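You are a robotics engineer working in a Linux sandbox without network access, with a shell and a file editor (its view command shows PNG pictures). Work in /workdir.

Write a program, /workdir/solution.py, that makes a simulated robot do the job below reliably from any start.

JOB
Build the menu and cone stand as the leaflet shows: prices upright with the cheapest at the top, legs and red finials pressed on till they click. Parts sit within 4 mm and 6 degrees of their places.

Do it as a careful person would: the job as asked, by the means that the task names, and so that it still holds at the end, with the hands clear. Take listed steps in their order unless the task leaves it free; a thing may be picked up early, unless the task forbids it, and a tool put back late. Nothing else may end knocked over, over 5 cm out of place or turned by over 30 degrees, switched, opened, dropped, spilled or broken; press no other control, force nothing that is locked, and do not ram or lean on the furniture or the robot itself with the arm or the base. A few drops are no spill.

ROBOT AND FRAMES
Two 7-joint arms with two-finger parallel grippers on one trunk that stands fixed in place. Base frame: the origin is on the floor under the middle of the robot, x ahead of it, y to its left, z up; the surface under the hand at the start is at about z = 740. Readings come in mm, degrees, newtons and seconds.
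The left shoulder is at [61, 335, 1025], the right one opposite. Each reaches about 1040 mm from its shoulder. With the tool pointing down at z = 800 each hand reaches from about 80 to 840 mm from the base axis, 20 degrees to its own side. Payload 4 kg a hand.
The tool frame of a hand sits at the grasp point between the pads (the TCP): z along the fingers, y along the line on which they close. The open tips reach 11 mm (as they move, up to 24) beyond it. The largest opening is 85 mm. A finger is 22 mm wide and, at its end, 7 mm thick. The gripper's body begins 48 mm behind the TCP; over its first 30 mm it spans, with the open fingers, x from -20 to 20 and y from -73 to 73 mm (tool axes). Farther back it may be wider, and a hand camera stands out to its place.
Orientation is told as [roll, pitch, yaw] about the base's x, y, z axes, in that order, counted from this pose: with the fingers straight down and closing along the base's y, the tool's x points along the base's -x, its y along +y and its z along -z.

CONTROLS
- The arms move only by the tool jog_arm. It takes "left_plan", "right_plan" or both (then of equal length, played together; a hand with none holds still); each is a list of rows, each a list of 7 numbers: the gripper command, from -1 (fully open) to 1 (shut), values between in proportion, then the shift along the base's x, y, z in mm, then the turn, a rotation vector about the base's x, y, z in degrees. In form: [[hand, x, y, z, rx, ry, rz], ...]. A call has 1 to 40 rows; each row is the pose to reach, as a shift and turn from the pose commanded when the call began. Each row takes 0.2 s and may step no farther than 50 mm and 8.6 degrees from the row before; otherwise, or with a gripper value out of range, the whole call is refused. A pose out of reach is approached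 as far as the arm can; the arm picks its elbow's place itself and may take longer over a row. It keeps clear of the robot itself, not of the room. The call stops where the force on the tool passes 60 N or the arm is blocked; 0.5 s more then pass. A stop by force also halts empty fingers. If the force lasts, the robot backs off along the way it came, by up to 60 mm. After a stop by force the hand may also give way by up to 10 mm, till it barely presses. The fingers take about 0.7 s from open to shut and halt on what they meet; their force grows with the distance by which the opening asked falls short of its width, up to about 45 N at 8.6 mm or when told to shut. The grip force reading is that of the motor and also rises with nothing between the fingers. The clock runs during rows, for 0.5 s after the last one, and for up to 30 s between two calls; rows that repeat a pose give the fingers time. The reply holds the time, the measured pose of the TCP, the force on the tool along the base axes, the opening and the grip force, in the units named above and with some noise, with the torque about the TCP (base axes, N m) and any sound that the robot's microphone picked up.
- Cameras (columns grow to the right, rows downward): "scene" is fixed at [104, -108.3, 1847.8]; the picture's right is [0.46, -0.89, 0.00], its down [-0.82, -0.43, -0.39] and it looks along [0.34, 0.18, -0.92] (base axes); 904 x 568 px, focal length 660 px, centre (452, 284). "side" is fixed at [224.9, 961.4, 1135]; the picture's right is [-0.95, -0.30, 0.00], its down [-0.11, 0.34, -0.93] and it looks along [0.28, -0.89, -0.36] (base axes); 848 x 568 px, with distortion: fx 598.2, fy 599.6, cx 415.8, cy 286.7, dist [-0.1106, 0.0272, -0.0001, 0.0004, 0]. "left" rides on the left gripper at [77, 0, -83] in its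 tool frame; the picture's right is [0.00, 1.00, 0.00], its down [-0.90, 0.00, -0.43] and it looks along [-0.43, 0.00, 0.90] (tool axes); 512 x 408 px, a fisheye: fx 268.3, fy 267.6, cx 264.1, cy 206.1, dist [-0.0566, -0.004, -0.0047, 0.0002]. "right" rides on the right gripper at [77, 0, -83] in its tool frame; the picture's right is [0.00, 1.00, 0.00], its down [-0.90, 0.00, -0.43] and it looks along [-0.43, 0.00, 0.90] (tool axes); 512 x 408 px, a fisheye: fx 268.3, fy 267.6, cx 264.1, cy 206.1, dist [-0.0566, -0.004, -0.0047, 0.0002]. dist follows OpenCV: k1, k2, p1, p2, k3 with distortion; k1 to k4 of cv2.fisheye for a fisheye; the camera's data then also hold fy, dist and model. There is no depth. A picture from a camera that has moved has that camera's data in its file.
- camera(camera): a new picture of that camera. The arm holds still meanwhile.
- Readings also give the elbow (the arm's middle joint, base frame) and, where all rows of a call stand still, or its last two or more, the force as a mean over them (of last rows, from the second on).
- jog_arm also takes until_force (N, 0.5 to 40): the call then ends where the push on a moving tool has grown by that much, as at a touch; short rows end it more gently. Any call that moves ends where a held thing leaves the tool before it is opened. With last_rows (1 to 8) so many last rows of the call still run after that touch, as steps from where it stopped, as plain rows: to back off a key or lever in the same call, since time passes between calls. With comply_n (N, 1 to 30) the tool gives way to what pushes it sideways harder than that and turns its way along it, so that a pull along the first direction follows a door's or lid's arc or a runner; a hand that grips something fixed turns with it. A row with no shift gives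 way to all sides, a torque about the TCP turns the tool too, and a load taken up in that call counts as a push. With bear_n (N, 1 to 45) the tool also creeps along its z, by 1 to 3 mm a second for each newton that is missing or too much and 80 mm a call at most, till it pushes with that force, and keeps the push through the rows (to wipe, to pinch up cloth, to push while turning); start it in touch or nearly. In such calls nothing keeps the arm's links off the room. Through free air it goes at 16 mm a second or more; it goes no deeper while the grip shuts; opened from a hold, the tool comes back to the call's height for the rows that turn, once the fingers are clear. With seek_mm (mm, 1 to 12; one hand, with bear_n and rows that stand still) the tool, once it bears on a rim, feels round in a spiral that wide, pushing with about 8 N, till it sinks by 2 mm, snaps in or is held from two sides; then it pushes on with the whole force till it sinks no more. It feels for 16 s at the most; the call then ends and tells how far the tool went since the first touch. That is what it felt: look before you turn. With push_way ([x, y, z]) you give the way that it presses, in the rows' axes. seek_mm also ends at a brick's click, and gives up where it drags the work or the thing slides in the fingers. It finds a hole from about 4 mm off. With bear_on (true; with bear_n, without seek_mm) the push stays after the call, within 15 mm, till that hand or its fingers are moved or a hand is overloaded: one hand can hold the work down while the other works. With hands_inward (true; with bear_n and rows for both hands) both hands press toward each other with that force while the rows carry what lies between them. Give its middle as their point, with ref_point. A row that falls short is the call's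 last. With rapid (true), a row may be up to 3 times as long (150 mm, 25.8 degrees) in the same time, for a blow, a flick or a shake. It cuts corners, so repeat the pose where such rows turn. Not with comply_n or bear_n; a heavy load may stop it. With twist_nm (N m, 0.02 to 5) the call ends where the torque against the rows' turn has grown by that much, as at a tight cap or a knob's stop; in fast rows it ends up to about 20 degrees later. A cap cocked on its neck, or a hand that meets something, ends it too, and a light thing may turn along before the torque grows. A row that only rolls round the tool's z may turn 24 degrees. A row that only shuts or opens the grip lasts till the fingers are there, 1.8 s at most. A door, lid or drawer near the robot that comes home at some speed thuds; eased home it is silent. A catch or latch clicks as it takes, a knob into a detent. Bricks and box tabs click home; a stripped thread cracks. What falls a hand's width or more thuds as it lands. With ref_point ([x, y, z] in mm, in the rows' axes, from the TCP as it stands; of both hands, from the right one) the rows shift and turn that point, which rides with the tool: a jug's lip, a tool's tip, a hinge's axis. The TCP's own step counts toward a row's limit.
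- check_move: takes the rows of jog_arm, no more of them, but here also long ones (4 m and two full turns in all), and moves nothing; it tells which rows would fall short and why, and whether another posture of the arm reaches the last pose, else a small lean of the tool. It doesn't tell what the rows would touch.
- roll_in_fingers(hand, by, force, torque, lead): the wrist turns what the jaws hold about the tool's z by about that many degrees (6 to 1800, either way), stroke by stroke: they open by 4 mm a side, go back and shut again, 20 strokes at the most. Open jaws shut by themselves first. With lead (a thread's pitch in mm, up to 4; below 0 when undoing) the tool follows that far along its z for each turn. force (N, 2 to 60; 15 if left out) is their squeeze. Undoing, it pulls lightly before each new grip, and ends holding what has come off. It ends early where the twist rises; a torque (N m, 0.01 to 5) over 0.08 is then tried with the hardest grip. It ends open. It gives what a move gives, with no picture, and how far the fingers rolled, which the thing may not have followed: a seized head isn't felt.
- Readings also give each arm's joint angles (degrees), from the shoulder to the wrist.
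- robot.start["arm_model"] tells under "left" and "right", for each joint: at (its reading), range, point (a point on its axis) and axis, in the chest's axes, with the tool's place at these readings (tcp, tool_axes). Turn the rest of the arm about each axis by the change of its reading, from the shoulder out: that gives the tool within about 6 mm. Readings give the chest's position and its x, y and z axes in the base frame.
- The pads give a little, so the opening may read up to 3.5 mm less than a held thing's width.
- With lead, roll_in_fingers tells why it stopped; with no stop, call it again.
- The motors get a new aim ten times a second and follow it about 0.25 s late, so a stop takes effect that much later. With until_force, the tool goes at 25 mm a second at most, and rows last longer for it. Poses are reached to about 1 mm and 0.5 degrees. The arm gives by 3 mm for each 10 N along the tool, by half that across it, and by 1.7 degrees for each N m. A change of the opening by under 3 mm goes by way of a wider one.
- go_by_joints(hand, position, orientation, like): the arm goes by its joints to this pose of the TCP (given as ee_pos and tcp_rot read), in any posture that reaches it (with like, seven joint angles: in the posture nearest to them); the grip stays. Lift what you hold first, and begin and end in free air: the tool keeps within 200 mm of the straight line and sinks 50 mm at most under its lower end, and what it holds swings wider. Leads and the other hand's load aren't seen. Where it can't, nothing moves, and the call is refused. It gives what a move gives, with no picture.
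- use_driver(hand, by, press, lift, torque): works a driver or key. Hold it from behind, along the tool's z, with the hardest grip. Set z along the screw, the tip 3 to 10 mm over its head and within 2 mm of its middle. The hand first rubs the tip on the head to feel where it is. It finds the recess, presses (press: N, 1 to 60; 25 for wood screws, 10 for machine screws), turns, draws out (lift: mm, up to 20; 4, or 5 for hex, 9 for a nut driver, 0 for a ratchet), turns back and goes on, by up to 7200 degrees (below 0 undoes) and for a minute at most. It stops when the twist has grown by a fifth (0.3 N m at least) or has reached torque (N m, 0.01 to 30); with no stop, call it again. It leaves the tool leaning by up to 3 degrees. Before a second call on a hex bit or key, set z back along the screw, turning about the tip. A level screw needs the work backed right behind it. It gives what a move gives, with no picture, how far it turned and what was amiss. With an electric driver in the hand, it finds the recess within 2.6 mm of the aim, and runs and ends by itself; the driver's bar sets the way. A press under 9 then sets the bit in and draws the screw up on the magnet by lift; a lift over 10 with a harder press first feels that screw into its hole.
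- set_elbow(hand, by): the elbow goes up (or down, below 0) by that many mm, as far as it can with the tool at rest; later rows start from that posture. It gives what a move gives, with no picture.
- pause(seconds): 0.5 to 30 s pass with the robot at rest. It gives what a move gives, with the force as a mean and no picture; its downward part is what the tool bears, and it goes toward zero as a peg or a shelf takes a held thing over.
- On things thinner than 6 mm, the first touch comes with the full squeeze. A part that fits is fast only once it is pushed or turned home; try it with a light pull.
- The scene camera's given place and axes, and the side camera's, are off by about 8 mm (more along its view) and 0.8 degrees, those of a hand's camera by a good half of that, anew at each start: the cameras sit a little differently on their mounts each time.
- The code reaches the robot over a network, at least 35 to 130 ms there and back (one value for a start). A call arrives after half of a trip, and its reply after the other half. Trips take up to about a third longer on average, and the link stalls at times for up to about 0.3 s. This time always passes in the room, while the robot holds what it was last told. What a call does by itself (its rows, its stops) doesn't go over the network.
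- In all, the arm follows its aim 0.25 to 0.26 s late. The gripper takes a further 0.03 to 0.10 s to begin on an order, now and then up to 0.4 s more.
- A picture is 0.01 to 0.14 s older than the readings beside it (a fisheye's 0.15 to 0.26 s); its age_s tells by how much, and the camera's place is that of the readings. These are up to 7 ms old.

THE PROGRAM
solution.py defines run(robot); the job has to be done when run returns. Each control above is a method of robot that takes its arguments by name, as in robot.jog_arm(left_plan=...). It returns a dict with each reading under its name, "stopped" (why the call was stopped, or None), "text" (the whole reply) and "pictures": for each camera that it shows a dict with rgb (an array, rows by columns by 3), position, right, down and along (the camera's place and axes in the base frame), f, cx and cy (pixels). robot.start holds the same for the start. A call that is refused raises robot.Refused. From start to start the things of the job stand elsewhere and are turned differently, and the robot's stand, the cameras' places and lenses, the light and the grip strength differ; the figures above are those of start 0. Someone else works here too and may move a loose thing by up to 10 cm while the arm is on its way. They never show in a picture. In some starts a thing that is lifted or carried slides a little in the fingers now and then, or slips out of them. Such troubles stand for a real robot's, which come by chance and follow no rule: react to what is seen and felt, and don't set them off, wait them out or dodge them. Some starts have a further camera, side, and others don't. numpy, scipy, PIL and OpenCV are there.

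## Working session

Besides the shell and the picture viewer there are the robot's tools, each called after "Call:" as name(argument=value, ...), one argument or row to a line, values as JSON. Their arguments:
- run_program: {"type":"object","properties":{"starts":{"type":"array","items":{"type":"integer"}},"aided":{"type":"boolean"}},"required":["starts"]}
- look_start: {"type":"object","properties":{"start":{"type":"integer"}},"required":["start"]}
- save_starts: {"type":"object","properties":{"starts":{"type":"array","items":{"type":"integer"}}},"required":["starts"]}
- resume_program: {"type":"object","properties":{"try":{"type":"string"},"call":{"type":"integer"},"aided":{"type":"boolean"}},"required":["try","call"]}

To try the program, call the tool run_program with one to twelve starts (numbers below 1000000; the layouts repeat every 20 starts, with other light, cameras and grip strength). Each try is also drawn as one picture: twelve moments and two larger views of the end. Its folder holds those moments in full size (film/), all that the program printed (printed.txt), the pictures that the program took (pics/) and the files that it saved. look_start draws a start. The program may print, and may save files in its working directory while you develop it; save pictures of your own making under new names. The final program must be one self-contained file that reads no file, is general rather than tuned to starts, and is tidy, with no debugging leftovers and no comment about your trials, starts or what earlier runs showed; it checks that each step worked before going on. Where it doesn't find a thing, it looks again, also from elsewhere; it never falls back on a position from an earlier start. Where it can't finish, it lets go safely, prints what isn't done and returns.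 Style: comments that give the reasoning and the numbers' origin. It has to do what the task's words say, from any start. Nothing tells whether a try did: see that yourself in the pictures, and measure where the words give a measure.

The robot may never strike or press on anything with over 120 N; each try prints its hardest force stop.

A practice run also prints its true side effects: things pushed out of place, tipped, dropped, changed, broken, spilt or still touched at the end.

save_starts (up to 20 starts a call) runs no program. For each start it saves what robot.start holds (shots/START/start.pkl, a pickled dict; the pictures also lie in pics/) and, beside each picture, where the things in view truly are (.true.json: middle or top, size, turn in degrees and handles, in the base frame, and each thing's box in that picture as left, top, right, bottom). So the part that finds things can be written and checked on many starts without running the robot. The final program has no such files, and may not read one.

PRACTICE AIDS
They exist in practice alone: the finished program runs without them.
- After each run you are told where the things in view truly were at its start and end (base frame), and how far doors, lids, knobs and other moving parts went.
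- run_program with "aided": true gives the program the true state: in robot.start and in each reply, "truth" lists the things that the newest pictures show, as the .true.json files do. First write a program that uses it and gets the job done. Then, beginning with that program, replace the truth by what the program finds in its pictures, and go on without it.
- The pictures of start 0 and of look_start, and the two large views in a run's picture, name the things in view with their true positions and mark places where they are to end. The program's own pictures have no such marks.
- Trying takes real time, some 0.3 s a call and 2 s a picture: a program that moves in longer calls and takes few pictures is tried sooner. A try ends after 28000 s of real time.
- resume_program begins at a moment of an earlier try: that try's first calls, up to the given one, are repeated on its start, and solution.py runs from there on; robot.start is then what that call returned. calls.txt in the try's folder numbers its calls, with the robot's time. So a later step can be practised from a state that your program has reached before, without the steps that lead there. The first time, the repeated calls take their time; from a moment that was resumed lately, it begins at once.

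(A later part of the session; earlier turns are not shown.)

```bash
cd /workdir; cat src/40_search.py
```

```text
# ======================================================================
# Finding parts that lie on the table
# ======================================================================

def resting(height, vector=(0, 0, 0)):
    return pose((0, 0, height), turn(vector))


CONE_SLOPE = math.degrees(math.atan((CONE_RADII[1] - CONE_RADII[0]) / CONE_LENGTH))

# The ways a part can lie on the table; the first is how the kit is laid out.
RESTS = {
    "leaflet": [resting(4.6, (0, 30, 0))],
    "foot": [resting(0)],
    "post": [resting(15, (0, -90, 0)) @ yawed((0, 0, 0), roll) for roll in (0, 90, 180, 270)],
    "slat": [resting(0), resting(6, (90, 0, 0))],
    "top rail": [resting(0), resting(15, (90, 0, 0))],
    "cone rail": [resting(0)],
    "trough": [resting(0), resting(16.6, (180, 0, 0))],
    "leg": [resting(0), resting(12, (0, 90, 0))],
    "finial": [resting(0), resting(10.5, (0, 81, 0))],
    "cone": [resting(4.7, (0, 90 - CONE_SLOPE, 0)), resting(CONE_LENGTH, (180, 0, 0))],
}

# Per kind: the shades that it shows, and those that must make up at least that share of it.
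LOOKS = {
    "leaflet": (["white"], ["white"], 0.6),
    "foot": (["brown"], ["brown"], 0.9),
    "post": (["beech", "brown"], ["beech"], 0.55),
    "top rail": (["brown", "blue"], ["blue"], 0.2),
    "cone rail": (["beech"], ["beech"], 0.7),
    "trough": (["white"], ["white"], 0.7),
    "leg": (["beech"], ["beech"], 0.7),
    "finial": (["red"], ["red"], 0.5),
    "cone": (["beech", "red", "white", "pink"], ["red", "pink"], 0.1),
}


class Part:
    def __init__(self, kind, shade=None):
        self.kind, self.shade, self.shape = kind, shade, SHAPES[kind]
        self.name = f"{shade} {kind}" if shade else kind
        self.looks = ([shade], [shade], 0.7) if shade else LOOKS[kind]
        self.T = None           # its pose, None while it is unknown
        self.missed = None      # while it needs a new look: the place around which to look first
        self.seat = None        # its pose in the foot's frame while it stands on the foot
        self.step = None        # the step of the leaflet that it fulfils there
        self.relays = 0         # how often it was put down on its way

    @property
    def boxes(self):
        return Boxes() if self.T is None else self.shape.solid.at(self.T)

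    @property
    def middle(self):
        return middle_of(self.shape, self.T)

    def lose(self):
        self.missed = self.middle * [1, 1, 0] + TABLE_Z * UP
        self.T = self.seat = self.step = None


def middle_of(shape, T):
    solid = shape.solid
    return carry(T, ((solid.centres + solid.halves).max(0) + (solid.centres - solid.halves).min(0)) / 2)


def on_table(part, T, others, spread_mm=8.0, spread_deg=5.0):
    """A guess that may slide and spin on the table."""
    return Guess(part.shape, T, pose(middle_of(part.shape, T)),
                 [spread_mm, spread_mm, 0.05, 0.02, 0.02, spread_deg], others)


class TopView:
    """The pictures' shades laid over each other on level planes, seen from straight above."""

    CELL = 3.0

    def __init__(self, views):
        self.views = views
        self.masks = [view.clear() for view in views]
        self.grid = np.stack(np.meshgrid(np.arange(130, 1090, self.CELL), np.arange(-760, 680, self.CELL)), -1)
        self.planes, self.scores = {}, {}

    def plane(self, height):
        """The shades' weighted means over the pictures, and the most cloth that any of them shows."""
        height = 12 * round(height / 12)
        if height not in self.planes:
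            points = np.dstack([self.grid, np.full(self.grid.shape[:2], TABLE_Z + height)]).reshape(-1, 3)
            sums, total = np.zeros((len(points), len(SHADES)), np.float32), np.full(len(points), 1e-4, np.float32)
            cloth = np.zeros(len(points), np.float32)
            for view, mask in zip(self.views, self.masks):
                sight = view.T[:3, 3] - points
                # Steep, near views are sharpest and show least of the parts' sides.
                weight = (sight[:, 2].clip(1) ** 2 / np.einsum("ni,ni->n", sight, sight)) ** 3
                cells = np.flatnonzero(weight > 0.01)
                pixels = view.project(points[cells])
                seen = view.inside(pixels, mask)
                cells, (u, v) = cells[seen], np.rint(pixels[seen]).astype(int).T
                weight = np.float32(weight[cells] * (view.focal[0] / sight[cells, 2]) ** 2)
                sums[cells] += weight[:, None] * view.shades[v, u]
                total[cells] += weight
                cloth[cells] = np.maximum(cloth[cells], view.shades[v, u, 0] / 255)
            size = self.grid.shape[:2]
            self.planes[height] = np.uint8(sums / total[:, None]).reshape(*size, -1), cloth.reshape(size)
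        return self.planes[height]

    def shadow(self, boxes):
        """The boxes seen from above, as a mask."""
        mask = np.zeros(self.grid.shape[:2], np.uint8)
        signs = np.array(list(itertools.product((-1, 1), repeat=3)))
        for centre, axes, half in zip(boxes.centres, boxes.axes, boxes.halves):
            corners = ((centre + (signs * half) @ axes.T)[:, :2] - self.grid[0, 0]) / self.CELL
            cv2.fillConvexPoly(mask, cv2.convexHull(np.rint(corners * 16).astype(np.int32)), 1, shift=4)
        return mask

    def score(self, part, solid):
        """For each cell, how well these boxes fit there (the part's shades within their shadow,
        cloth around it), and at what yaw."""
        shades, main, share = part.looks
        plane, cloth = self.plane(np.percentile(solid.skin(6)[:, 2], 62))
        body, main = (plane[..., shade_numbers(names)].sum(2, dtype=np.float32) / 255 for names in (shades, main))
        layers = body, main / share, cloth * (1 - 0.5 * body)
        centre = np.array(body.shape[::-1]) // 2
        mask = self.shadow(solid.grown(-1.2).at(pose((*self.grid[centre[1], centre[0]], 0))))
        ring = cv2.dilate(mask, np.ones((9, 9), np.uint8)) - cv2.dilate(mask, np.ones((3, 3), np.uint8))
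        inner, outer = (np.argwhere(m)[:, ::-1] - centre for m in (mask, ring))
        inner, outer = (p[np.random.default_rng(0).permutation(len(p))[:70]] for p in (inner, outer))
        radius = int(np.linalg.norm(outer, axis=1).max()) + 2
        width = int(2 * cv2.distanceTransform(mask, cv2.DIST_L2, 3).max()) | 1
        likely = ((cv2.blur(body, (width, width)) > 0.3) & (cv2.blur(layers[1], (radius, radius)) > 0.03)
                  & (cv2.blur(cloth, (2 * radius, 2 * radius)) > 0.25))
        rows, columns = np.nonzero(likely)
        layers = [np.pad(layer, radius) for layer in layers]
        stride = layers[0].shape[1]
        cells = ((rows + radius) * stride + columns + radius)[:, None]
        # The leaflet faces the robot; of the other shadows only a cone's tells its ends apart.
        yaws = np.arange(*{"leaflet": (-60, 60), "cone": (0, 360)}.get(part.kind, (0, 180)), min(150 / radius, 30))
        marks = []
        for yaw in yaws:
            within, around = (cells + np.rint(p @ turn([0, 0, yaw])[:2, :2].T).astype(int) @ [1, stride]
                              for p in (inner, outer))
            marks.append(layers[0].take(within).mean(1) * np.minimum(layers[1].take(within).mean(1), 1)
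                         * layers[2].take(around).mean(1))
        best, best_yaw = np.zeros_like(body), np.zeros_like(body)
        best[rows, columns], best_yaw[rows, columns] = np.max(marks, 0), yaws[np.argmax(marks, 0)]
        return best, best_yaw

    def candidates(self, part, rest, taken, count):
        """The likeliest poses of the part lying that way, outside the boxes that are taken."""
        # Of the leaflet only the lowest strip lies near one level plane.
        solid = Boxes.spanning((0, 3, -210, 210, 0, 45)) if part.kind == "leaflet" else part.shape.solid
        rest = shifted(rest, -solid.at(rest).skin(6).mean(0) * [1, 1, 0])
        key = part.name, rest.tobytes()
        if key not in self.scores:
            self.scores[key] = self.score(part, solid.at(rest))
        best, best_yaw = self.scores[key]
        best = best * (1 - self.shadow(taken))
        found = []
        while len(found) < count and best.max() > max([0.12] + [0.5 * score for score, _ in found]):
            row, column = np.unravel_index(best.argmax(), best.shape)
            T = yawed((*self.grid[row, column], TABLE_Z), best_yaw[row, column]) @ rest
            found.append((float(best[row, column]), T))
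            best *= 1 - self.shadow(solid.grown(8).at(T))
            best[row, column] = 0
        return found


def likeness(part, T, views, others):
    """The share of the part's visible faces that the pictures show in the part's shades."""
    shape = part.shape
    points = carry(T, shape.core.skin(7))
    values = []
    for view in views:
        pixels, seen = view.shows(points, Boxes.union([others, shape.core.grown(-0.5).at(T)]))
        u, v = np.rint(pixels[seen]).astype(int).T
        values.append(view.shades[v, u][:, shade_numbers(part.looks[0])].sum(1) / 255)
    values = np.concatenate(values)
    return float(values.sum() / (len(values) + 1))


def nearest_views(views, place, count):
    """The pictures that show that place largest."""
    def size(view):
        sight = view.T[:3, 3] - place
        return view.shows(place + np.array([[0, 0, 0], [40, 40, 0], [-40, -40, 0], [40, -40, 0], [-40, 40, 0]]))[
            1].mean() * view.focal[0] / np.linalg.norm(sight) * unit(sight)[2]
    return sorted(views, key=size, reverse=True)[:count]


def search(part, top, others, rests):
    """The pose that fits the part best, clear of the other things, and a mark for it (0..1)."""
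    best, best_mark = None, 0.0
    for score, T in sorted((c for rest in rests for c in top.candidates(part, rest, others, 6)), key=lambda c: -c[0]):
        if score * 0.8 < best_mark:
            break
        middle = middle_of(part.shape, T)
        views = nearest_views(top.views, middle, 3)
        # The shadow hardly tells the ends of these apart; their edges do.
        for flip in (0, 180) if part.kind in ("foot", "post", "leg") else (0,):
            rough = part.kind == "leaflet"
            guess = on_table(part, turned(T, [0, 0, flip], middle), others, *((25, 8) if rough else ()))
            fit([guess], views, blur=9 if rough else 3)
            mark = score * guess.support * likeness(part, guess.T, views, others)
            if mark > best_mark:
                best, best_mark = guess.T, mark
    return best, best_mark


# ----------------------------------------------------------------------
# Parts that have fallen or been moved
# ----------------------------------------------------------------------

def afloat(part, T, others, spread_mm, spread_deg):
    """A guess that may shift and turn every way."""
    return Guess(part.shape, T, pose(middle_of(part.shape, T)), [spread_mm] * 3 + [spread_deg] * 3, others)


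def long_axis(kind):
    return Z if kind in ("post", "leg", "finial", "cone") else X


def on_cloth(table, points, margin):
    """Which points lie over the cloth, whose outline is `table`, at least that far within its edge."""
    sides = unit(np.roll(table, -1, 0) - table)
    inward = sides[:, ::-1] * [-1, 1]
    return (points[:, :2] @ inward.T - (table * inward).sum(1)).min(1) > margin


class Traces:
    """Where the pictures show a part's shades and no known thing accounts for them."""

    def __init__(self, part, views, known, table):
        self.views, self.maps = views, []
        own = np.isin(list(SHADES), part.looks[0])
        # Seen against a thing, its own shades tell nothing; against the leaflet's pictures, any shade tells little.
        things = [(thing.boxes, ~np.isin(list(SHADES), thing.looks[0]) * (0.4 if thing.kind == "leaflet" else 1))
                  for thing in known]
        for view in views:
            shades = view.shades[::2, ::2] / np.float32(255) * view.usable[::2, ::2, None]
            eye, rays = view.T[:3, 3], view.rays(2 * np.indices(shades.shape[:2])[::-1].transpose(1, 2, 0))
            depth = (TABLE_Z - eye[2]) / np.minimum(rays[:, 2], -1e-3)
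            ground = eye + depth[:, None] * rays
            # Beyond the cloth and the robot's plate the floor shows, which may pass for any shade.
            telling = np.outer(on_cloth(table, ground, 0) | (np.linalg.norm(ground[:, :2], axis=1) < 300), own * 1.0)
            for boxes, weights in things + [(view.hand, 0), (TRUNK, 0)]:
                reach = boxes.grown(2.5).depths(eye, rays)
                telling[np.isfinite(reach)] *= weights
                depth = np.minimum(depth, reach)
            votes = (shades * telling.reshape(shades.shape)).sum(2) - shades[..., ~own].sum(2)
            self.maps.append((votes, depth.reshape(votes.shape)))
        body = part.shape.core.grown(-1.5).skin(5)
        for x, y, _, r in part.shape.holes:
            body = body[np.hypot(body[:, 0] - x, body[:, 1] - y) > r + 1]
        self.middle = middle_of(part.shape, np.eye(4))
        self.body = np.random.default_rng(0).permutation(body)[:70] - self.middle

    def votes(self, points):
        """For each point: the pictures that speak for the part being there, less those against."""
        total = np.zeros(points.shape[:-1], np.float32)
        for view, (votes, depth) in zip(self.views, self.maps):
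            u, v = np.moveaxis(np.rint(view.project(points) / 2).astype(int), -1, 0)
            u, v = u.clip(0, votes.shape[1] - 1), v.clip(0, votes.shape[0] - 1)
            total += votes[v, u] * (np.linalg.norm(points - view.T[:3, 3], axis=-1) < depth[v, u])
        return total

    def scores(self, middles, axes):
        return self.votes(middles[:, None] + self.body @ axes.swapaxes(1, 2)).mean(1)

    def score(self, T):
        return float(self.scores(carry(T, self.middle)[None], T[None, :3, :3])[0])

    def best(self, place, radius, dice):
        """The pose with the most votes around that place, up to the stand's height, by breeding random ones."""
        ticks = np.arange(-radius, radius, 8.0)
        grid = np.stack(np.meshgrid(place[0] + ticks, place[1] + ticks), -1).reshape(-1, 2)
        seeds = []
        for z in TABLE_Z + np.arange(5, 260, 8):
            points = np.c_[grid, np.full(len(grid), z)]
            votes = self.votes(points)
            seeds.append(np.c_[points, votes][votes > 0.5])
        seeds = np.concatenate(seeds)
        if not len(seeds):
            return None
        odds = seeds[:, 3] ** 4
        middles = seeds[dice.choice(len(seeds), 6000, p=odds / odds.sum()), :3]
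        axes = Rotation.from_quat(dice.normal(size=(6000, 4))).as_matrix()
        for size in np.geomspace(14, 1.2, 12):
            kept = np.repeat(np.argsort(-self.scores(middles, axes))[:60], 20)
            steps = size * dice.normal(size=(len(kept), 6)) * dice.random((len(kept), 1))
            middles, axes = middles[kept] + steps[:, :3], turn(steps[:, 3:]) @ axes[kept]
        i = self.scores(middles, axes).argmax()
        return pose(middles[i] - axes[i] @ self.middle, axes[i])


def is_shown(part, guess, views):
    """Whether the pictures show the part where it was fitted. Glare and shadow can cost it half its shades."""
    return guess.sure and guess.evidence > 0 and likeness(part, guess.T, views, guess.others) > 0.35


def settle(part, rough, traces, others, seats):
    """From a rough pose, the exact one: in a rest on the table, leaning on something, or in one of these seats.

    Shades tell the middle and the long axis; which end is which, and which face is up, only the edges do.
    """
    middle, axis = middle_of(part.shape, rough), rough[:3, :3] @ long_axis(part.kind)
    tries = [(afloat(part, T, others, 3, 3), 1.0) for T in seats] + [(afloat(part, rough, others, 5, 8), 0.8)]
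    for rest, sign in itertools.product(RESTS[part.kind], (1, -1)):
        resting_axis = rest[:3, :3] @ long_axis(part.kind)
        flat = yawed(TABLE_Z * UP, heading(sign * axis) - heading(resting_axis)) @ rest
        flat = shifted(flat, (middle - middle_of(part.shape, flat)) * [1, 1, 0])
        flat_axis = flat[:3, :3] @ long_axis(part.kind)
        leaning = pose(axes=turn(unit(np.cross(flat_axis, sign * axis)) * angle_between(flat_axis, sign * axis))) @ flat
        leaning = shifted(leaning, middle - middle_of(part.shape, leaning))
        # A free pose always fits a little better than a flat one, so it has to be clearly better.
        tries += [(on_table(part, flat, others), 1.0), (afloat(part, leaning, others, 5, 5), 0.8)]
    views = nearest_views(traces.views, middle, 5)
    best, best_mark = None, 0.0
    for guess, weight in tries:
        if traces.score(guess.T) > 0.25 * traces.score(rough):
            fit([guess], views, 5)
            mark = weight * guess.evidence * max(traces.score(guess.T), 0)
            note("  try", weight, middle_of(part.shape, guess.T), guess.T[2, :3], f"f{guess.firmness:.2f} s{guess.support:.2f} n{guess.count} v{traces.score(guess.T):.1f} m{mark:.0f}")  # dev
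            if mark > best_mark and is_shown(part, guess, views):
                best, best_mark = guess.T, mark
    return best


# Both faces of a slat bear a name, of this length in mm, and a price.
LABELS = {"pink": ("JAMBON", 80, "4,50"), "brown": ("NOISETTE", 93, "4,00"), "purple": ("MYRTILLE", 94, "3,50"),
          "orange": ("MIEL", 44, "3,00"), "yellow": ("CITRON", 69, "2,50"), "white": ("SUCRE", 63, "2,00")}


def lettering(shade):
    """The ink on a slat's face, from x = -88 to 88 at 2 px a mm; a C does for the euro sign."""
    name, length, price = LABELS[shade]
    face = np.zeros((2 * int(SLAT_HEIGHT), 352), np.float32)
    for text, left, width, height in ((name, -82, length, 13.5), (price + " C", 38, 43, 12.5)):
        ink = cv2.putText(np.zeros((90, 600), np.uint8), text, (10, 60), cv2.FONT_HERSHEY_SIMPLEX, 2, 255, 7)
        x, y, w, h = cv2.boundingRect(ink)
        face[9:9 + int(2 * height), 2 * (88 + left):2 * (88 + left + width)] = cv2.resize(
            ink[y:y + h, x:x + w], (2 * width, int(2 * height)), interpolation=cv2.INTER_AREA)
    return cv2.GaussianBlur(face, (0, 0), 1.6)


def uprightness(part, views, others):
    """How much better a slat's lettering matches the way up that its pose says than the other way."""
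    face = lettering(part.shade)
    rows, columns = (np.indices(face.shape) + 0.5) / 2
    inner = abs(rows - SLAT_HEIGHT / 2) < 8.5
    total = weights = 0.0
    for view in views:
        eye = carry(inverse(part.T), view.T[:3, 3])
        side = np.sign(eye[1])
        points = carry(part.T, np.stack([side * (88 - columns), side * 6 + 0 * rows, SLAT_HEIGHT - rows], -1)[inner])
        pixels, seen = view.shows(points, others)
        if seen.mean() > 0.4:
            u, v = np.rint(pixels[seen]).astype(int).T
            light = view.tones[v, u, 0]
            ink = light if part.shade in ("brown", "purple") else -light
            upright, flipped = (np.corrcoef(ink, f[inner][seen])[0, 1] for f in (face, face[::-1, ::-1]))
            weight = seen.sum() * (eye[1] / (eye @ eye)) ** 2        # as the pixels on the letters
            total, weights = total + weight * (upright - flipped), weights + weight
    return total / weights if weights else 0.0


def hole_direction(centre, views, others):
    """Which way a finial's hole points from its centre.

    The hole is a near-black disc of 9 mm. Where it faces away, the outline still tells: the ball
    runs out to a flat ring of 14.6 mm around the hole, which stands 1.7 mm proud of the sphere.
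    """
    count = 2000
    height = np.linspace(-1, 1, count)
    spiral = 2.39996 * np.arange(count)     # the golden angle spreads them evenly
    ways = np.c_[np.sqrt(1 - height ** 2)[:, None] * np.c_[np.cos(spiral), np.sin(spiral)], height]
    across = unit(np.cross(ways, [0.3, 0.9, 0.1]))
    disc = 12.2 * ways[:, None] + 2.6 * np.stack([0 * ways, across, -across, np.cross(ways, across), np.cross(across, ways)], 1)
    phi = np.linspace(0, 2 * np.pi, 40, endpoint=False)
    waves = np.c_[np.ones(len(phi)), np.cos(phi), np.sin(phi)]
    marks = np.zeros(count)
    for view in views:
        sight = view.T[:3, 3] - centre
        u = unit(np.cross(sight, [0.3, 0.9, 0.1]))
        out = waves[:, 1:] @ [u, np.cross(unit(sight), u)]
        pixels, seen = view.shows(centre + 13.3 * out, others)
        if seen.mean() < 0.8:
            continue
        outward = view.project(centre + 14.3 * out) - pixels
        scale = np.linalg.norm(outward, axis=1)         # px a mm
        offsets, strengths = view.edges_across(pixels, unit(outward), math.ceil(2.5 * scale.mean()))
        along = ways @ out.T
        off = 13.3 + offsets[:, 0] / scale - np.maximum(12.8, 12.5 * along + 7.3 * np.sqrt(1 - along ** 2))
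        # A shift or a swelling of the whole outline comes from the camera, not from the shape.
        off -= off.clip(-2, 2) @ waves @ np.linalg.pinv(waves)
        outline = (seen * strengths[:, 0] * np.exp(-0.5 * (off / 0.45) ** 2)).mean(1)
        red = view.rgb[..., 0].astype(np.float32)
        body, hole = (cv2.remap(red, *np.float32(view.project(centre + points)).transpose(2, 0, 1), cv2.INTER_LINEAR)
                      for points in (7 * out[None], disc))
        facing = (ways @ unit(sight) - 0.1).clip(0, 0.5)
        marks += scale.mean() ** 2 * (outline + 3 * facing * (0.55 - hole.mean(1) / np.median(body)))
    return ways[marks.argmax()]
```

```bash
cd /workdir; cat src/50_kinematics.py src/60_arm.py
```

```text
# ======================================================================
# The arms' kinematics, to choose grasps and ways that the joints allow
# ======================================================================

def spin_about(axis, degrees):
    """Rotation matrices about one axis, for an array of angles."""
    K = np.cross(np.eye(3), axis)
    t = np.radians(degrees)[..., None, None]
    return np.eye(3) + np.sin(t) * K + (1 - np.cos(t)) * (K @ K)


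def zyz_angles(R, sign):
    """The angles of R = Rz(a) Ry(b) Rz(c), with b of that sign."""
    return np.degrees(np.stack([np.arctan2(sign * R[..., 1, 2], sign * R[..., 0, 2]),
                                sign * np.arccos(R[..., 2, 2].clip(-1, 1)),
                                np.arctan2(sign * R[..., 2, 1], -sign * R[..., 2, 0])], -1))


class Chain:
    """One arm. With all joints at zero it stands straight up, rolling and bending joints in turn."""

    SWIVELS = np.array([0, -15, 15, -30, 30, -45, 45, -60, 60, -80, 80.0])

    def __init__(self, model, chest):
        self.limits = np.array(model["range"], float)
        self.points, self.axes = [], []
        undo = chest
        for angle, point, axis in zip(model["at"], model["point"], model["axis"]):
            self.points.append(carry(undo, point))
            self.axes.append(unit(undo[:3, :3] @ axis))
            undo = undo @ turned(np.eye(4), -angle * unit(axis), np.array(point))
        self.points, self.axes = np.array(self.points), np.array(self.axes)
        self.tool = undo @ pose(model["tcp"], np.array(model["tool_axes"]).T)
        self.signs = np.sign(self.axes.sum(1))
        self.shoulder = np.r_[self.points[0, :2], self.points[1, 2]]
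        self.upper, self.fore, self.hand = np.diff([*self.points[1::2, 2], self.tool[2, 3]])

    def forward(self, q):
        """For joint angles (n, 7): the tool's poses, the joints' points and their axes."""
        R, t = np.tile(np.eye(3), (len(q), 1, 1)), np.zeros((len(q), 3))
        points, axes = [], []
        for j in range(7):
            points.append(R @ self.points[j] + t)
            axes.append(R @ self.axes[j])
            R = R @ spin_about(self.axes[j], q[:, j])
            t = points[-1] - R @ self.points[j]
        T = np.tile(np.eye(4), (len(q), 1, 1))
        T[:, :3, :3], T[:, :3, 3] = R @ self.tool[:3, :3], R @ self.tool[:3, 3] + t
        return T, np.stack(points, 1), np.stack(axes, 1)

    def postures(self, T):
        """For tool poses (n, 4, 4): joint angles (n, m, 7) for m places of the elbow, and their strain.

        The arm is taken as a ball, a hinge and a ball, which is right to about 15 mm.
        """
        reach = T[:, :3, 3] - self.hand * T[:, :3, 2] - self.shoulder
        length = np.linalg.norm(reach, axis=1)[:, None, None]
        line = unit(reach)[:, None]
        aside = unit(np.cross(UP, line))
        swivel = np.radians(self.SWIVELS)[None, :, None]
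        out = np.cos(swivel) * np.cross(line, aside) + np.sin(swivel) * aside
        lift = np.arccos(((self.upper ** 2 + length ** 2 - self.fore ** 2) / (2 * self.upper * length)).clip(-1, 1))
        bend = np.degrees(np.arccos(((length ** 2 - self.upper ** 2 - self.fore ** 2)
                                     / (2 * self.upper * self.fore)).clip(-1, 1)))
        upper = np.cos(lift) * line + np.sin(lift) * out
        hinge = np.cross(out, line)
        elbow = np.stack([np.cross(hinge, upper), hinge, upper], -1)
        bend = np.broadcast_to(bend, upper.shape[:2] + (1,))
        forearm = elbow @ spin_about(np.array([0, 1.0, 0]), bend[..., 0])
        wrist = zyz_angles(forearm.swapaxes(-1, -2) @ (T[:, :3, :3] @ self.tool[:3, :3].T)[:, None], 1)
        q = np.concatenate([np.concatenate([zyz_angles(elbow, sign), bend, wrist], -1) for sign in (1, -1)], 1)
        q = q * self.signs
        return q, self.strain(q) + np.tile(self.SWIVELS / 70, 2) ** 2

    def easiest(self, T):
        """For tool poses (n, 4, 4): the posture of least strain, and that strain."""
        postures, strain = self.postures(T)
        return postures[np.arange(len(T)), strain.argmin(1)], strain.min(1)

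    def strain(self, q):
        """How awkward postures are: 0 at ease, infinite at a joint's end or with a straight elbow or wrist."""
        room = np.minimum(q - self.limits[:, 0], self.limits[:, 1] - q)
        room[..., 3] = np.minimum(self.limits[3, 1] - q[..., 3] + 2, (q[..., 3] - 10) * 0.65)
        room[..., 5] = np.minimum(room[..., 5], q[..., 5] - 4)
        strain = (np.clip(1 - room / 22, 0, None) ** 2).sum(-1) * 4 + (q[..., 2] / 130) ** 4 + (q[..., 0] / 130) ** 4
        return np.where(room.min(-1) > 4, strain, np.inf)

    def polish(self, q, T):
        """The nearest joint angles that give the tool poses T exactly, and the error left in mm."""
        for _ in range(5):
            now, points, axes = self.forward(q)
            # A degree of error is counted as 5 mm.
            error = np.c_[T[:, :3, 3] - now[:, :3, 3], 5 * turn_of(T[:, :3, :3] @ now[:, :3, :3].swapaxes(1, 2))]
            J = np.concatenate([np.radians(np.cross(axes, now[:, None, :3, 3] - points)), 5 * axes], 2)
            q = q + (J @ np.linalg.solve(J.swapaxes(1, 2) @ J + 0.05 * np.eye(6), error[..., None]))[..., 0]
        return q, np.linalg.norm(error, axis=1)


@functools.lru_cache(None)
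def hand_balls(opening):
    """The hand as balls (x, y, z, radius) in the tool frame: fingers, body, camera and wrist."""
    fingers = finger_boxes(opening)
    fingers = Boxes(fingers.centres[:-1], fingers.axes[:-1], fingers.halves[:-1]).grown(-2).skin(13)
    return np.concatenate([
        np.c_[fingers, np.full(len(fingers), 2.0)],
        [(0, y, -68, 20) for y in (-15, 15)],
        [(0, 0, z, 41) for z in (-100, -125)],
        [(0, 0, z, 48) for z in range(-160, -320, -30)],
        [(84, 0, -96, 25), (55, 0, -120, 16)],
        [(-38, y, z, 16) for y in (-8, 8) for z in (-97, -113)],
        [(48, y, -168, 30) for y in (-28, 0, 28)]])


def link_balls(points):
    """Balls along the forearm and the upper arm, for joint points (n, 7, 3)."""
    share = np.linspace(0, 1, 8)[None, :, None]
    wrist, elbow, shoulder = points[:, None, 5], points[:, None, 3], points[:, None, 1]
    centres = np.concatenate([wrist + share * (elbow - wrist), elbow + share[:, 1:5] * (shoulder - elbow)], 1)
    return np.concatenate([centres, np.full(centres.shape[:2] + (1,), 58.0)], 2)


def link_boxes(joints):
    """Boxes around the upper arm and the forearm, for joint points (7, 3)."""
    links = []
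    for a, b in ((joints[1], joints[3]), (joints[3], joints[5])):
        along = unit(b - a)
        across = unit(np.cross(along, joints[5] - joints[1]))
        links.append(Boxes([(a + b) / 2], [np.c_[along, across, np.cross(along, across)]],
                           [np.linalg.norm(b - a) / 2 + 50, 60, 50]))
    return Boxes.union(links)


def balls_at(T, balls):
    """The balls as carried by each of the poses T: (n, balls, 4)."""
    centres = balls[:, :3] @ T[:, :3, :3].swapaxes(1, 2) + T[:, None, :3, 3]
    return np.concatenate([centres, np.broadcast_to(balls[:, 3:], centres.shape[:2] + (1,))], 2)


# ======================================================================
# Moving an arm
# ======================================================================

class Setback(Exception):
    """Something did not work as planned; the caller looks again and tries anew."""

    weight = 1


class Missing(Setback):
    """A search of the whole table found nothing, which another one will hardly change."""

    weight = 3


CAMERA = pose((77, 0, -82.5), turn([0, -25.5, 0]))    # on the tool, with z along its view


def paced(way, step_mm, step_deg, ease=0.4):
    """Poses along a way's straight pieces, at most a step apart, gathering and losing speed by `ease` a row."""
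    ends = np.cumsum([0] + [max(d / step_mm, a / step_deg, 1e-6) for d, a in map(gap, way, way[1:])])
    speeds = np.zeros(0)
    while speeds.sum() < ends[-1]:
        rising = np.arange(1, len(speeds) + 2)
        speeds = np.minimum(1, ease * np.minimum(rising, rising[::-1]))
    marks = np.interp(np.cumsum(speeds) / speeds.sum() * ends[-1], ends, np.arange(len(way)))
    pieces = np.minimum(marks.astype(int), len(way) - 2)
    return [between(way[i], way[i + 1], mark - i) for i, mark in zip(pieces, marks)]


class Arm:
    def __init__(self, robot, side):
        start = robot.start
        self.robot, self.side = robot, side
        self.chain = Chain(start["arm_model"][side], pose(start["chest position"], np.array(start["chest axes"]).T))
        self.mount = Mount(6, 0.6)
        self.asked = 85.0       # the opening last asked for
        self.load = None        # the part in the fingers
        self.gripped = None     # the opening at which they hold it
        self.hold = None        # its pose in the tool frame
        self.taken = None       # the same as it was grasped, which single pictures cannot better much
        self.slid = False       # whether it has slid since, which leaves its height in doubt
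        self.heard = ""         # the sounds since the last grasp
        self.read(start)

    def read(self, reply):
        side = self.side
        self.T = pose(reply[f"{side}_ee_pos"],
                      Rotation.from_euler("xyz", reply[f"{side}_tcp_rot"], degrees=True).as_matrix() @ TOOL_DOWN)
        self.q = np.array(reply[f"{side}_joint angles"], float)
        self.opening = float(reply[f"{side}_opening"])
        self.force = np.array(reply.get(f"{side}_mean force", reply[f"{side}_contact_force"]), float)
        self.torque = np.array(reply[f"{side}_torque"], float)
        self.heard += str(reply.get("heard", ""))
        if self.load and ("left the tool" in str(reply["stopped"])
                          or self.opening < max(self.gripped - 8, self.asked) + 1):
            part, self.load = self.load, None
            part.lose()
            raise Setback(f"the {part.name} has slipped out of the fingers")
        if self.load:
            self.load.T = self.T @ self.hold
        return reply

    @property
    def boxes(self):
        """The arm and its hand, as something the other arm has to keep clear of."""
        return Boxes.union([hand_boxes(self.opening).at(self.T), link_boxes(self.chain.forward(self.q[None])[1][0])])

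    # -- single calls ---------------------------------------------------

    def plan(self, poses):
        """Rows are counted from the measured pose, so the arm's small errors never add up."""
        grip = float(np.clip(1 - self.asked / 42.5, -1, 1))
        rows, spin = [], np.zeros(3)
        for T in poses:
            short = turn_of(T[:3, :3] @ self.T[:3, :3].T)
            # Past half a turn the rotation vector has to go on growing, not flip over.
            spin = min((short, short - 360 * unit(short)), key=lambda v: np.linalg.norm(v - spin))
            rows.append([grip, *(T[:3, 3] - self.T[:3, 3]).tolist(), *spin.tolist()])
        return {f"{self.side}_plan": rows}

    def jog(self, poses, **options):
        return self.read(self.robot.jog_arm(**self.plan(poses), **options))

    def reaches(self, way):
        """Whether the arm's own controller can follow this way from here."""
        try:
            reply = self.robot.check_move(**self.plan(paced([self.T, *way], 110, 22, ease=1)))
        except self.robot.Refused:      # too long to be checked in one go
            return True
        return f"{self.side} hand would fall short" not in reply

    def set_fingers(self, opening):
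        self.asked = opening
        self.jog([self.T] * 3)

    def picture(self):
        """The pause outlasts the picture's age, so that it belongs to the pose that is read."""
        self.read(self.robot.pause(seconds=0.5))
        picture = self.robot.camera(camera=self.side)["pictures"][self.side]
        # The camera is placed by the tool's reading, which the moves go by as well.
        picture = {**picture, "position": (self.T @ CAMERA)[:3, 3]}
        return View(picture, self.mount, finger_boxes(self.opening).grown(1).at(self.T))

    # -- moves ----------------------------------------------------------

    def follow(self, rows):
        while rows:
            chunk, rows = rows[:40], rows[40:]
            reply = self.jog(chunk)
            if not reply["stopped"] and 6 < gap(self.T, chunk[-1])[0] < 20:
                # After a push the robot may still have counted from a pose that it never reached.
                reply = self.jog(paced([self.T, chunk[-1]], 20, 4))
            distance, angle = gap(self.T, chunk[-1])
            if reply["stopped"] or distance > 10 or angle > 5:
                raise Setback(f"the {self.side} arm was held up: {reply['stopped']}")
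            if rows:        # the arm is never quite where the last call aimed
                rows[:1] = paced([self.T, rows[0]], 45, 8, ease=1)

    def glide(self, T, step_mm=30):
        """Straight to T through free air."""
        self.follow(paced([self.T, T], step_mm, 6))

    def rise(self, by, step_mm=30):
        self.glide(shifted(self.T, by * UP), step_mm)

    def hover(self, T, by, room):
        """The pose that far above T; at the edge of the reach it leans toward the shoulder."""
        T = shifted(T, by * UP)
        axis = unit(np.cross(UP, self.chain.shoulder - T[:3, 3]))
        leans = np.array([0, 6, 12, 18, 24])
        tools = np.array([turned(T, lean * axis, T[:3, 3] + 25 * T[:3, 2]) for lean in leans])
        q, strain = self.chain.easiest(tools)
        left = self.clearance(q, room, 12)
        return tools[np.argmin(np.minimum(strain, 20) + leans / 10 + 30 * (left < left[0] - 1))]

    def withdraw(self, straight, by, room):
        """Straight up, and then on to hover."""
        up = shifted(self.T, straight * UP)
        self.follow(paced([self.T, up, self.hover(up, by, room)], 20, 6))

    def get_clear(self, room):
        """Straight up, as far as it takes to have room to travel."""
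        rises = np.arange(0, 301, 20)
        q, errors = self.chain.polish(np.tile(self.q, (len(rises), 1)),
                                      np.array([shifted(self.T, by * UP) for by in rises]))
        by = rises[np.where(errors < 2, self.clearance(q, room, 12), -np.inf).argmax()]
        if by:
            self.rise(by, 20)

    def align(self, T, points, tolerance):
        """Bring the tool to T so that these points of its frame err by little, seen from above.

        The joints stick, so a small move comes out up to 1 mm wrong; repeating it adds up the aim.
        """
        for _ in range(6):
            self.jog(paced([self.T, T], 20, 4) + [T])
            error = np.linalg.norm((carry(self.T, points) - carry(T, points))[:, :2], axis=1).max()
            if error < tolerance:
                break
            tolerance *= 1.15
        return error

    def feel(self, shift, force):
        """Slowly by that shift until the push grows by that force; returns whether it did."""
        rows = paced([self.T, shifted(self.T, shift)], 5 if np.linalg.norm(shift) > 40 else 2.5, 4)
        return bool(self.jog(rows[:40], until_force=force)["stopped"])

    def lower(self, by, force):
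        return self.feel(-by * UP, force)

    def clearance(self, q, room, within):
        """For postures (n, 7): the least room left by the arm, the hand and what it holds."""
        T, joints, _ = self.chain.forward(q)
        balls = hand_balls(round(max(self.opening, self.asked)))
        if self.load:
            skin = carry(self.hold, self.load.shape.skin)
            balls = np.r_[balls, np.c_[skin, np.zeros(len(skin))]]
        balls = np.concatenate([balls_at(T, balls), link_balls(joints)], 1)
        return room.clearance(balls.reshape(-1, 4), within).reshape(len(q), -1).min(1)

    def stopovers(self, q, tool):
        """Postures above that one, straight up and drawn in toward the shoulder, where the reach is better."""
        inward = unit((self.chain.shoulder - tool[:3, 3]) * [1, 1, 0])
        tools = np.array([shifted(tool, by * (UP + lean * inward)) for by in (70, 160, 280) for lean in (0, 0.7)])
        postures, errors = self.chain.polish(np.tile(q, (len(tools), 1)), tools)
        return postures[(errors < 2) & np.isfinite(self.chain.strain(postures))]

    def ways(self, T, room, margin):
        """Ways to T, shortest first, as lists of legs. They keep `margin` from the room, except over their ends.

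        Turning the joints evenly never passes a joint's end, so it picks the right way
        round for the wrist. Where that is blocked, the way leads over raised postures.
        """
        postures, strain = (a[0] for a in self.chain.postures(T[None]))
        order = np.argsort(strain + abs(postures - self.q).sum(1) / 400)[:2]
        order = order[np.isfinite(strain[order])]
        if not len(order):
            return
        goals, errors = self.chain.polish(postures[order], np.tile(T, (len(order), 1, 1)))
        goals = goals[errors < 2]
        if not len(goals):
            return
        halfway = (self.q + goals[0]) / 2
        nodes = np.concatenate([[self.q], goals, self.stopovers(self.q, self.T), self.stopovers(goals[0], T),
                                self.stopovers(halfway, self.chain.forward(halfway[None])[0][0])])
        places = self.chain.forward(nodes)[0][:, :3, 3]
        # A leg's length is counted in rows: 44 mm or 7 degrees each, and 3 more to start and stop.
        lengths = 3 + np.maximum(np.linalg.norm(places[:, None] - places, axis=2) / 44,
                                 np.linalg.norm(nodes[:, None] - nodes, axis=2) / 7)
        at_ends = self.clearance(nodes[:2], room, margin)

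        @functools.lru_cache(None)
        def leg(i, j):
            q = np.linspace(nodes[i], nodes[j], int(abs(nodes[j] - nodes[i]).max() / 3) + 5)
            tools = self.chain.forward(q)[0]
            aside = np.linalg.norm(tools[:, None, :2, 3] - places[:2, :2], axis=2)
            needed = np.minimum((at_ends + 0.1 * aside).min(1), margin) - 2
            return list(tools) if (self.clearance(q, room, margin) > needed).all() else None

        while True:
            far, before = dijkstra(lengths, indices=0, return_predecessors=True)
            stops = [1 + int(far[1:1 + len(goals)].argmin())]
            if np.isinf(far[stops[0]]):
                return
            while stops[0]:
                stops.insert(0, int(before[stops[0]]))
            pairs = list(zip(stops, stops[1:]))
            blocked = next((pair for pair in pairs if leg(*pair) is None), None)
            if blocked is None:
                legs = [list(leg(*pair)) for pair in pairs]
                legs[0][0], legs[-1][-1] = self.T, T
                yield legs
                blocked = max(pairs, key=lengths.__getitem__)
            lengths[blocked] = np.inf

    def travel(self, T, room, then=()):
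        """To T by a free way, if from there the arm can also reach the poses of `then`."""
        for margin in (32, 14):
            for legs in itertools.islice(self.ways(T, room, margin), 3):
                if self.reaches([tool for leg in legs for tool in leg] + list(then)):
                    self.follow([row for leg in legs for row in paced(leg, 44, 7.6)])
                    return self.mind_elbow()
        raise Setback(f"the {self.side} arm finds no way")

    def mind_elbow(self):
        """Long turns of the wrist swing the elbow out, and left there it winds the shoulder up."""
        elbows = self.chain.forward(np.r_[[self.q], self.chain.easiest(self.T[None])[0]])[1][:, 3]
        if np.linalg.norm(elbows[1] - elbows[0]) > 90 and elbows[1, 2] > elbows[0, 2] + 5:
            try:
                self.read(self.robot.set_elbow(hand=self.side, by=float(elbows[1, 2] - elbows[0, 2])))
            except self.robot.Refused:
                pass

    def vantages(self, place, distance, room, yaws, slants, offset=0):
        """Tool poses from which the camera looks at a place, and what each costs to take up.

        The place shows `offset` degrees from the picture's middle, away from the fingers.
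        """
        looks = np.array([turn([0, 0, yaw]) @ turn([0, slant, 0]) @ TOOL_DOWN for yaw in yaws for slant in slants])
        tools = np.array([pose(place - distance * R[:, 2], R @ turn(-offset * Y)) @ inverse(CAMERA) for R in looks])
        q, strain = self.chain.easiest(tools)
        cost = strain + abs(q - self.q).max(1) / 150
        cost[self.clearance(q, room, 32) < 25] = np.inf
        return tools, cost
```

```bash
cd /workdir; cat src/70_grasps.py
```

```text
# ======================================================================
# Choosing an arm and a grasp
# ======================================================================

Grasp = collections.namedtuple("Grasp", "tool width cost")      # tool: its pose in the part's frame
Stance = collections.namedtuple("Stance", "T tilt cost")        # the hand treats a part at T as if at T @ tilt
Move = collections.namedtuple("Move", "cost arm grasp start end")
Meeting = collections.namedtuple("Meeting", "cost move taker grasp T")      # T: the part's pose as it changes hands

CLOSE = 35.0        # height over a grasp from which the hand comes straight down
HOVER = 55.0        # height over that, or over a rim to be entered, from which the camera looks first

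# A long part can only be taken from straight across, which limits the reach. But it may be rolled
# a little: by the pads as they shut on it, and in its seat by the play there. Each degree
# brings the wrist 5.5 mm nearer.
TAKING_TILTS = {"slat": (5, 10), "post": (5, 10), "top rail": (6,), "cone rail": (5,), "trough": (4,)}
SETTING_TILTS = {"slat": (2, 3.5), "top rail": (3,), "cone rail": (2,)}


def straddle(contact, face, closing, width, depth, lean, cost=0.0):
    """The pads on `contact`, come in over `face`, their lowest corner `depth` beyond the contact.

    The hand leans about the closing line; a positive lean brings its camera over the fingers.
    """
    along = -turn(lean * closing) @ face
    axes = np.c_[np.cross(closing, along), closing, along]
    cos, sin = math.cos(math.radians(lean)), abs(math.sin(math.radians(lean)))
    # A leaning pad (22 mm wide) takes the part nearer to its lower side.
    aside = 4 * min(1, abs(lean) / 45)
    from_tip = min(18, (depth - (11 - aside) * sin) / cos)
    on_pad = np.array([-aside * np.sign(lean), 0, tip_reach(width) - from_tip])
    return Grasp(pose(np.array(contact, float) - axes @ on_pad, axes), width, cost)


@functools.lru_cache(None)
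def grasps_of(kind):
    """Grasps up to the part's symmetry. Fingertips stay 2.5 mm or more above what the part stands on."""
    leans = range(-40, 56, 8)

    def long_part(height, width, depth, places, end, faces=(Z,), leans=leans):
        # With these closing lines the camera is on the part's -x side. From about 12 degrees
        # of lean it sees the end there, if that is no more than 85 mm from the pads.
        return [straddle((x, 0, height), face, np.cross(face, X), width, depth, lean,
                         (x / 60) ** 2 + ((lean - 20) / 45) ** 2 + max(0, end + x - 80 - lean) / 12)
                for face in faces for x in places for lean in leans]

    # The grasps over other faces than the top are for parts that have fallen.
    slight = (-16, 0, 16)
    if kind == "slat":
        found = long_part(13, 12, 10, range(-54, 37, 9), 96)
        found += long_part(11, SLAT_HEIGHT, 3.5, (-70, -50, -30), 96, (Y, -Y), slight)
        found += long_part(9, 12, 10, (-70, -50, -30), 96, (-Z,), slight)
    elif kind == "top rail":
        found = long_part(44, 10.4, 16, range(-50, 21, 10), 112)
        found += long_part(28, 56, 12, (-60, -45, -30), 112, (Y, -Y), slight)
    elif kind == "cone rail":
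        found = long_part(9, 56, 6.5, (-45, -34, -23, 0), 120)
        # With a finger in each of two holes the hand can lean across the rail, and so reach farther.
        found += [straddle((x, 0, 9), Z, X, 40, 6.5, lean, 2 + (lean / 24) ** 2)
                  for x in (-CONE_HOLE_X / 2, CONE_HOLE_X / 2) for lean in (8, 16, 24)]
    elif kind == "trough":
        found = long_part(13, 48, 6, (-30, -15, 0), 90)
    elif kind == "post":
        found = []
        for face in (X, Y, -X, -Y):
            closing = np.cross(face, Z)
            found += [straddle((0, 0, z), face, closing, 30, 12.5, lean, ((lean - 45) / 25) ** 2 + (z - 135) / 40)
                      for z in (135, 150, 163) for lean in range(25, 71, 5)]
            found += [straddle((0, 0, 162), Z, closing, 30, 10, lean, 0.3 + ((lean - 20) / 30) ** 2)
                      for lean in (-20, -10, 0, 10, 20)]
            found += [straddle((0, 0, 75), face, closing, 30, 12.5, lean, 2) for lean in slight]
    elif kind == "leg":
        found = [straddle((0, 0, 36), Z, Y, 24, 12, lean, ((lean - 5) / 30) ** 2) for lean in leans]
        found += [straddle((0, 0, 30), -X, Y, 24, 9.5, lean, 1.5) for lean in range(-16, 65, 16)]
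    elif kind == "finial":
        found = [straddle((0, 0, 12.5), Z, Y, 25.6, 10, lean, ((lean - 5) / 30) ** 2) for lean in leans]
        found += [straddle((0, 0, 12.5), turn(-lean * Y) @ Z, Y, 25.6, 4, 0, 1.5) for lean in range(40, 330, 14)]
    else:
        found = [straddle((0, 0, 96), -X, Y, 54, 10, lean, ((lean - 50) / 30) ** 2) for lean in range(-21, 76, 6)]
        # Where cones have rolled together, there is still room beside their narrow halves.
        found += [straddle((0, 0, 62), -X, Y, 39, 8, lean, 4) for lean in (-11, 5, 20)]
    body = hand_balls(85)
    body = body[body[:, 3] > 10]
    return [g for g in found if SHAPES[kind].solid.clearance(balls_at(g.tool[None], body)[0], 9).min() > 4]


def likenesses(kind, T):
    """The poses that cannot be told from T."""
    count = {"post": 1, "leg": 24, "finial": 24, "cone": 24}.get(kind, 2)
    return np.array([T @ yawed((0, 0, 0), yaw) for yaw in np.arange(count) * 360 / count])


def spread_for(width, spare=7.0):
    """The opening for coming down over a part, with that much to spare a side."""
    return round(min(85, width + 2 * spare))


def opening_for(tool, width, room):
    """The opening that shares a narrow gap evenly between the part and what stands beside it."""
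    def margin(spare):
        hand = balls_at(shifted(tool, 8 * UP)[None], hand_balls(spread_for(width, spare)))[0]
        return min(spare, room.clearance(hand, 8).min())
    return spread_for(width, max((7, 6, 5, 4, 3), key=margin))


def stances(kind, T, taking=False, setting=False):
    found = []
    for like in likenesses(kind, T):
        found.append(Stance(like, np.eye(4), 0.0))
        long_axis = Z if kind == "post" else X
        if abs(like[2, :3] @ long_axis) > 0.3:
            continue
        for angle in (TAKING_TILTS if taking else SETTING_TILTS if setting else {}).get(kind, ()):
            # When taking, the lower finger still has to clear the table.
            lift = taking * (spread_for(grasps_of(kind)[0].width) / 2 + 7.5) * math.sin(math.radians(angle))
            about = taking * middle_of(SHAPES[kind], np.eye(4))
            found += [Stance(like, shifted(turned(np.eye(4), s * angle * long_axis, about), lift * like[2, :3]),
                             0.4 + angle / 8) for s in (-1, 1)]
    return found


def descents(chain, tools, hand, rise, room):
    """What it costs to come straight down to each tool pose: the joints' strain, and the want of room."""
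    low, low_strain = chain.postures(tools)
    high, high_strain = chain.postures(tools + pose(rise * UP) - np.eye(4))
    strain = np.where(abs(high - low)[..., 4:].max(2) < 70, (low_strain + high_strain) / 2, np.inf)
    cost = strain.min(1)
    easy = np.isfinite(cost)
    if easy.any():
        q = low[np.arange(len(low)), strain.argmin(1)][easy]
        balls = np.concatenate([balls_at(tools[easy], hand), link_balls(chain.forward(q)[1])], 1)
        # The fingertips are meant to come close to what lies below, so the room at the sides
        # is judged a little higher up.
        below, beside = (room.clearance((balls + [0, 0, up, 0]).reshape(-1, 4), 10).reshape(len(q), -1).min(1)
                         for up in (0, 8))
        cost[easy] += np.where((below > 0.8) & (beside > 3), ((10 - beside) / 3.5) ** 2, np.inf)
    return cost


def efforts(arm, places, grasps, rise, room):
    """What it costs that arm to come straight down, from `rise` above, to each grasp of each stance.

    Returns an array (stances, grasps); infinite where the joints or the room forbid it.
    """
    cost = np.full(len(places) * len(grasps), np.inf)
    if len(cost):
        poses = np.array([place.T @ place.tilt for place in places])
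        tools = (poses[:, None] @ np.array([g.tool for g in grasps])[None]).reshape(-1, 4, 4)
        widths = np.tile([g.width for g in grasps], len(places))
        for width in set(widths):
            hand = hand_balls(spread_for(width, 4)).copy()
            hand[hand[:, 3] > 10, 3] += 3       # the body's shape is less well known than the fingers'
            lowest = (tools[:, 2, :3] @ hand[:, :3].T - hand[:, 3]).min(1) + tools[:, 2, 3]
            tried = np.flatnonzero((widths == width) & (tools[:, 2, 2] < -0.17) & (lowest > TABLE_Z))
            for first in range(0, len(tried), 500):
                some = tried[first:first + 500]
                cost[some] = descents(arm.chain, tools[some], hand, rise, room)
    return cost.reshape(len(places), len(grasps)) + np.array([place.cost for place in places])[:, None]


def moves_between(arms, kind, starts, ends, rise, room):
    """The ways to carry a part from one of these stances to one of those in a single grasp."""
    moves = []
    for arm in arms:
        taking = efforts(arm, starts, grasps_of(kind), CLOSE, room)
        usable = np.flatnonzero(np.isfinite(taking.min(0)))
        grasps, taking = [grasps_of(kind)[i] for i in usable], taking[:, usable]
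        setting = efforts(arm, ends, grasps, rise, room)
        moves += [Move(taking[:, i].min() + setting[:, i].min() + grasp.cost, arm, grasp,
                       starts[taking[:, i].argmin()], ends[setting[:, i].argmin()]) for i, grasp in enumerate(grasps)]
    return [move for move in moves if np.isfinite(move.cost)]


def link_costs(arms, kind, places, rise, spots, room):
    """For each of many spots, about what the easiest move between it and one of those stances costs."""
    grasps = grasps_of(kind)
    on_spots = [stance for spot in spots for stance in stances(kind, spot)]
    best = np.full(len(spots), np.inf)
    for arm in arms:
        there = efforts(arm, places, grasps, rise, room).min(0) + [g.cost for g in grasps]
        order = [i for i in np.argsort(there) if np.isfinite(there[i])]
        order = order[:3] + order[3::len(order) // 8 + 1]       # the best grasps, and a spread of the rest
        if order:
            here = efforts(arm, on_spots, [grasps[i] for i in order], CLOSE, room) + there[order]
            best = np.minimum(best, here.reshape(len(spots), -1).min(1))
    return best


def backed(tool, by):
    """The tool drawn back along its own length."""
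    return tool @ pose(-by * Z)


def meetings(giver, taker, kind, starts, room, dice):
    """Ways to take a fallen part with one hand and pass it to the other, which gets it by its top.

    No single grasp can right a long part that has rolled over: one finger would end up under it.
    """
    grasps = grasps_of(kind)
    taking = efforts(giver, starts, grasps, CLOSE, room)
    firsts = [Move(taking[:, i].min() + grasps[i].cost, giver, grasps[i], starts[taking[:, i].argmin()], None)
              for i in np.flatnonzero(np.isfinite(taking.min(0)))]
    seconds = [grasp._replace(tool=like @ grasp.tool) for like in likenesses(kind, np.eye(4))
               for grasp in grasps if grasp.tool[2, 2] < -0.85]
    spread = spread_for(seconds[0].width)
    coming = balls_at(np.array([backed(grasp.tool, by) for grasp in seconds for by in (0, 25, 50)]), hand_balls(spread))
    # Somewhere before the chest, above the stand, and turned any way.
    airs = np.array(list(map(pose, dice.uniform((380, -200, 1020), (620, 200, 1200), (600, 3)),
                             Rotation.from_quat(dice.normal(size=(600, 4))).as_matrix())))

    def reaching(arm, tool):
        """For each pose in the air: the strain of coming up to the part, and the joints' points there."""
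        q, strain = arm.chain.easiest(airs @ tool)
        strain = strain + arm.chain.easiest(airs @ backed(tool, CLOSE + HOVER))[1] + 1 + (airs @ tool)[:, 2, 2]
        joints = arm.chain.forward(q)[1]
        balls = np.concatenate([balls_at(airs @ backed(tool, 30), hand_balls(85)[::3]), link_balls(joints)], 1)
        free = room.clearance(balls.reshape(-1, 4), 60).reshape(len(airs), -1).min(1) > 55
        return np.where(free, strain, np.inf), joints

    found = []
    for first in sorted(firsts, key=lambda move: move.cost)[:6]:
        hand = hand_boxes(spread_for(first.grasp.width)).at(first.grasp.tool)
        apart = hand.clearance(coming.reshape(-1, 4), 30).reshape(len(seconds), -1).min(1)
        costs = np.where(apart > 15, [grasp.cost for grasp in seconds] + (30 - apart) / 10, np.inf)
        giving, giver_joints = reaching(giver, first.grasp.tool)
        for i in np.argsort(costs)[:2]:
            getting, taker_joints = reaching(taker, seconds[i].tool)
            total = first.cost + costs[i] + giving + getting
            for j in np.argsort(total)[:5]:
                other = Boxes.union([link_boxes(giver_joints[j]), hand.at(airs[j])])
                if np.isfinite(total[j]) and other.clearance(link_balls(taker_joints[j][None])[0], 50).min() > 40:
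                    found.append(Meeting(total[j], first, taker, seconds[i], airs[j]))
    return found


def drags(arms, part, others, table):
    """Ways to drag a part by its top toward more room and easier reach; its stances are shifts of the base frame."""
    skin = carry(part.T, part.shape.skin) + 4 * UP
    solid = Boxes.union([TRUNK, others])

    def room_at(shift):
        return solid.clearance(np.c_[skin + shift, np.zeros(len(skin))], 60)

    def worth(shift):
        place = part.middle + shift
        return room_at(shift).mean() - 0.2 * math.hypot(place[0] - 480, max(abs(place[1]) - 300, 0))

    shifts = [shift for shift in (45 * level(azimuth) for azimuth in range(0, 360, 30))
              if min(room_at(share * shift).min() for share in (0.15, 0.4, 0.7, 1)) > min(room_at(0).min(), 2) - 1
              and on_cloth(table, skin + shift, 0).mean() >= on_cloth(table, skin, 0).mean()]
    touches = []
    for along in (0, -0.2, 0.2):
        above = part.middle + along * np.ptp(part.shape.skin, axis=0).max() * part.T[:3, :3] @ long_axis(part.kind) + 150 * UP
        depth = part.boxes.depths(above, -UP[None])[0]
        touches += [straddle(above - (depth - 3) * UP, Z, level(yaw), 0, 0, lean, 8 * abs(along) + abs(lean) / 25)
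                    for yaw in range(0, 360, 30) for lean in (-40, -20, 0, 20, 40) if np.isfinite(depth)]
    places = [Stance(pose(shift), np.eye(4), 0.0) for shift in [0 * UP] + shifts]
    gains = [(worth(shift) - worth(0)) / 3 for shift in shifts]
    moves = []
    for arm in arms:
        cost = efforts(arm, places, touches, CLOSE, Boxes.union([FIXTURES, others]))
        moves += [Move(cost[0, j] + cost[i + 1, j] + touch.cost - gain, arm, touch, places[0], places[i + 1])
                  for i, gain in enumerate(gains) for j, touch in enumerate(touches)]
    return [move for move in moves if np.isfinite(move.cost)]
```

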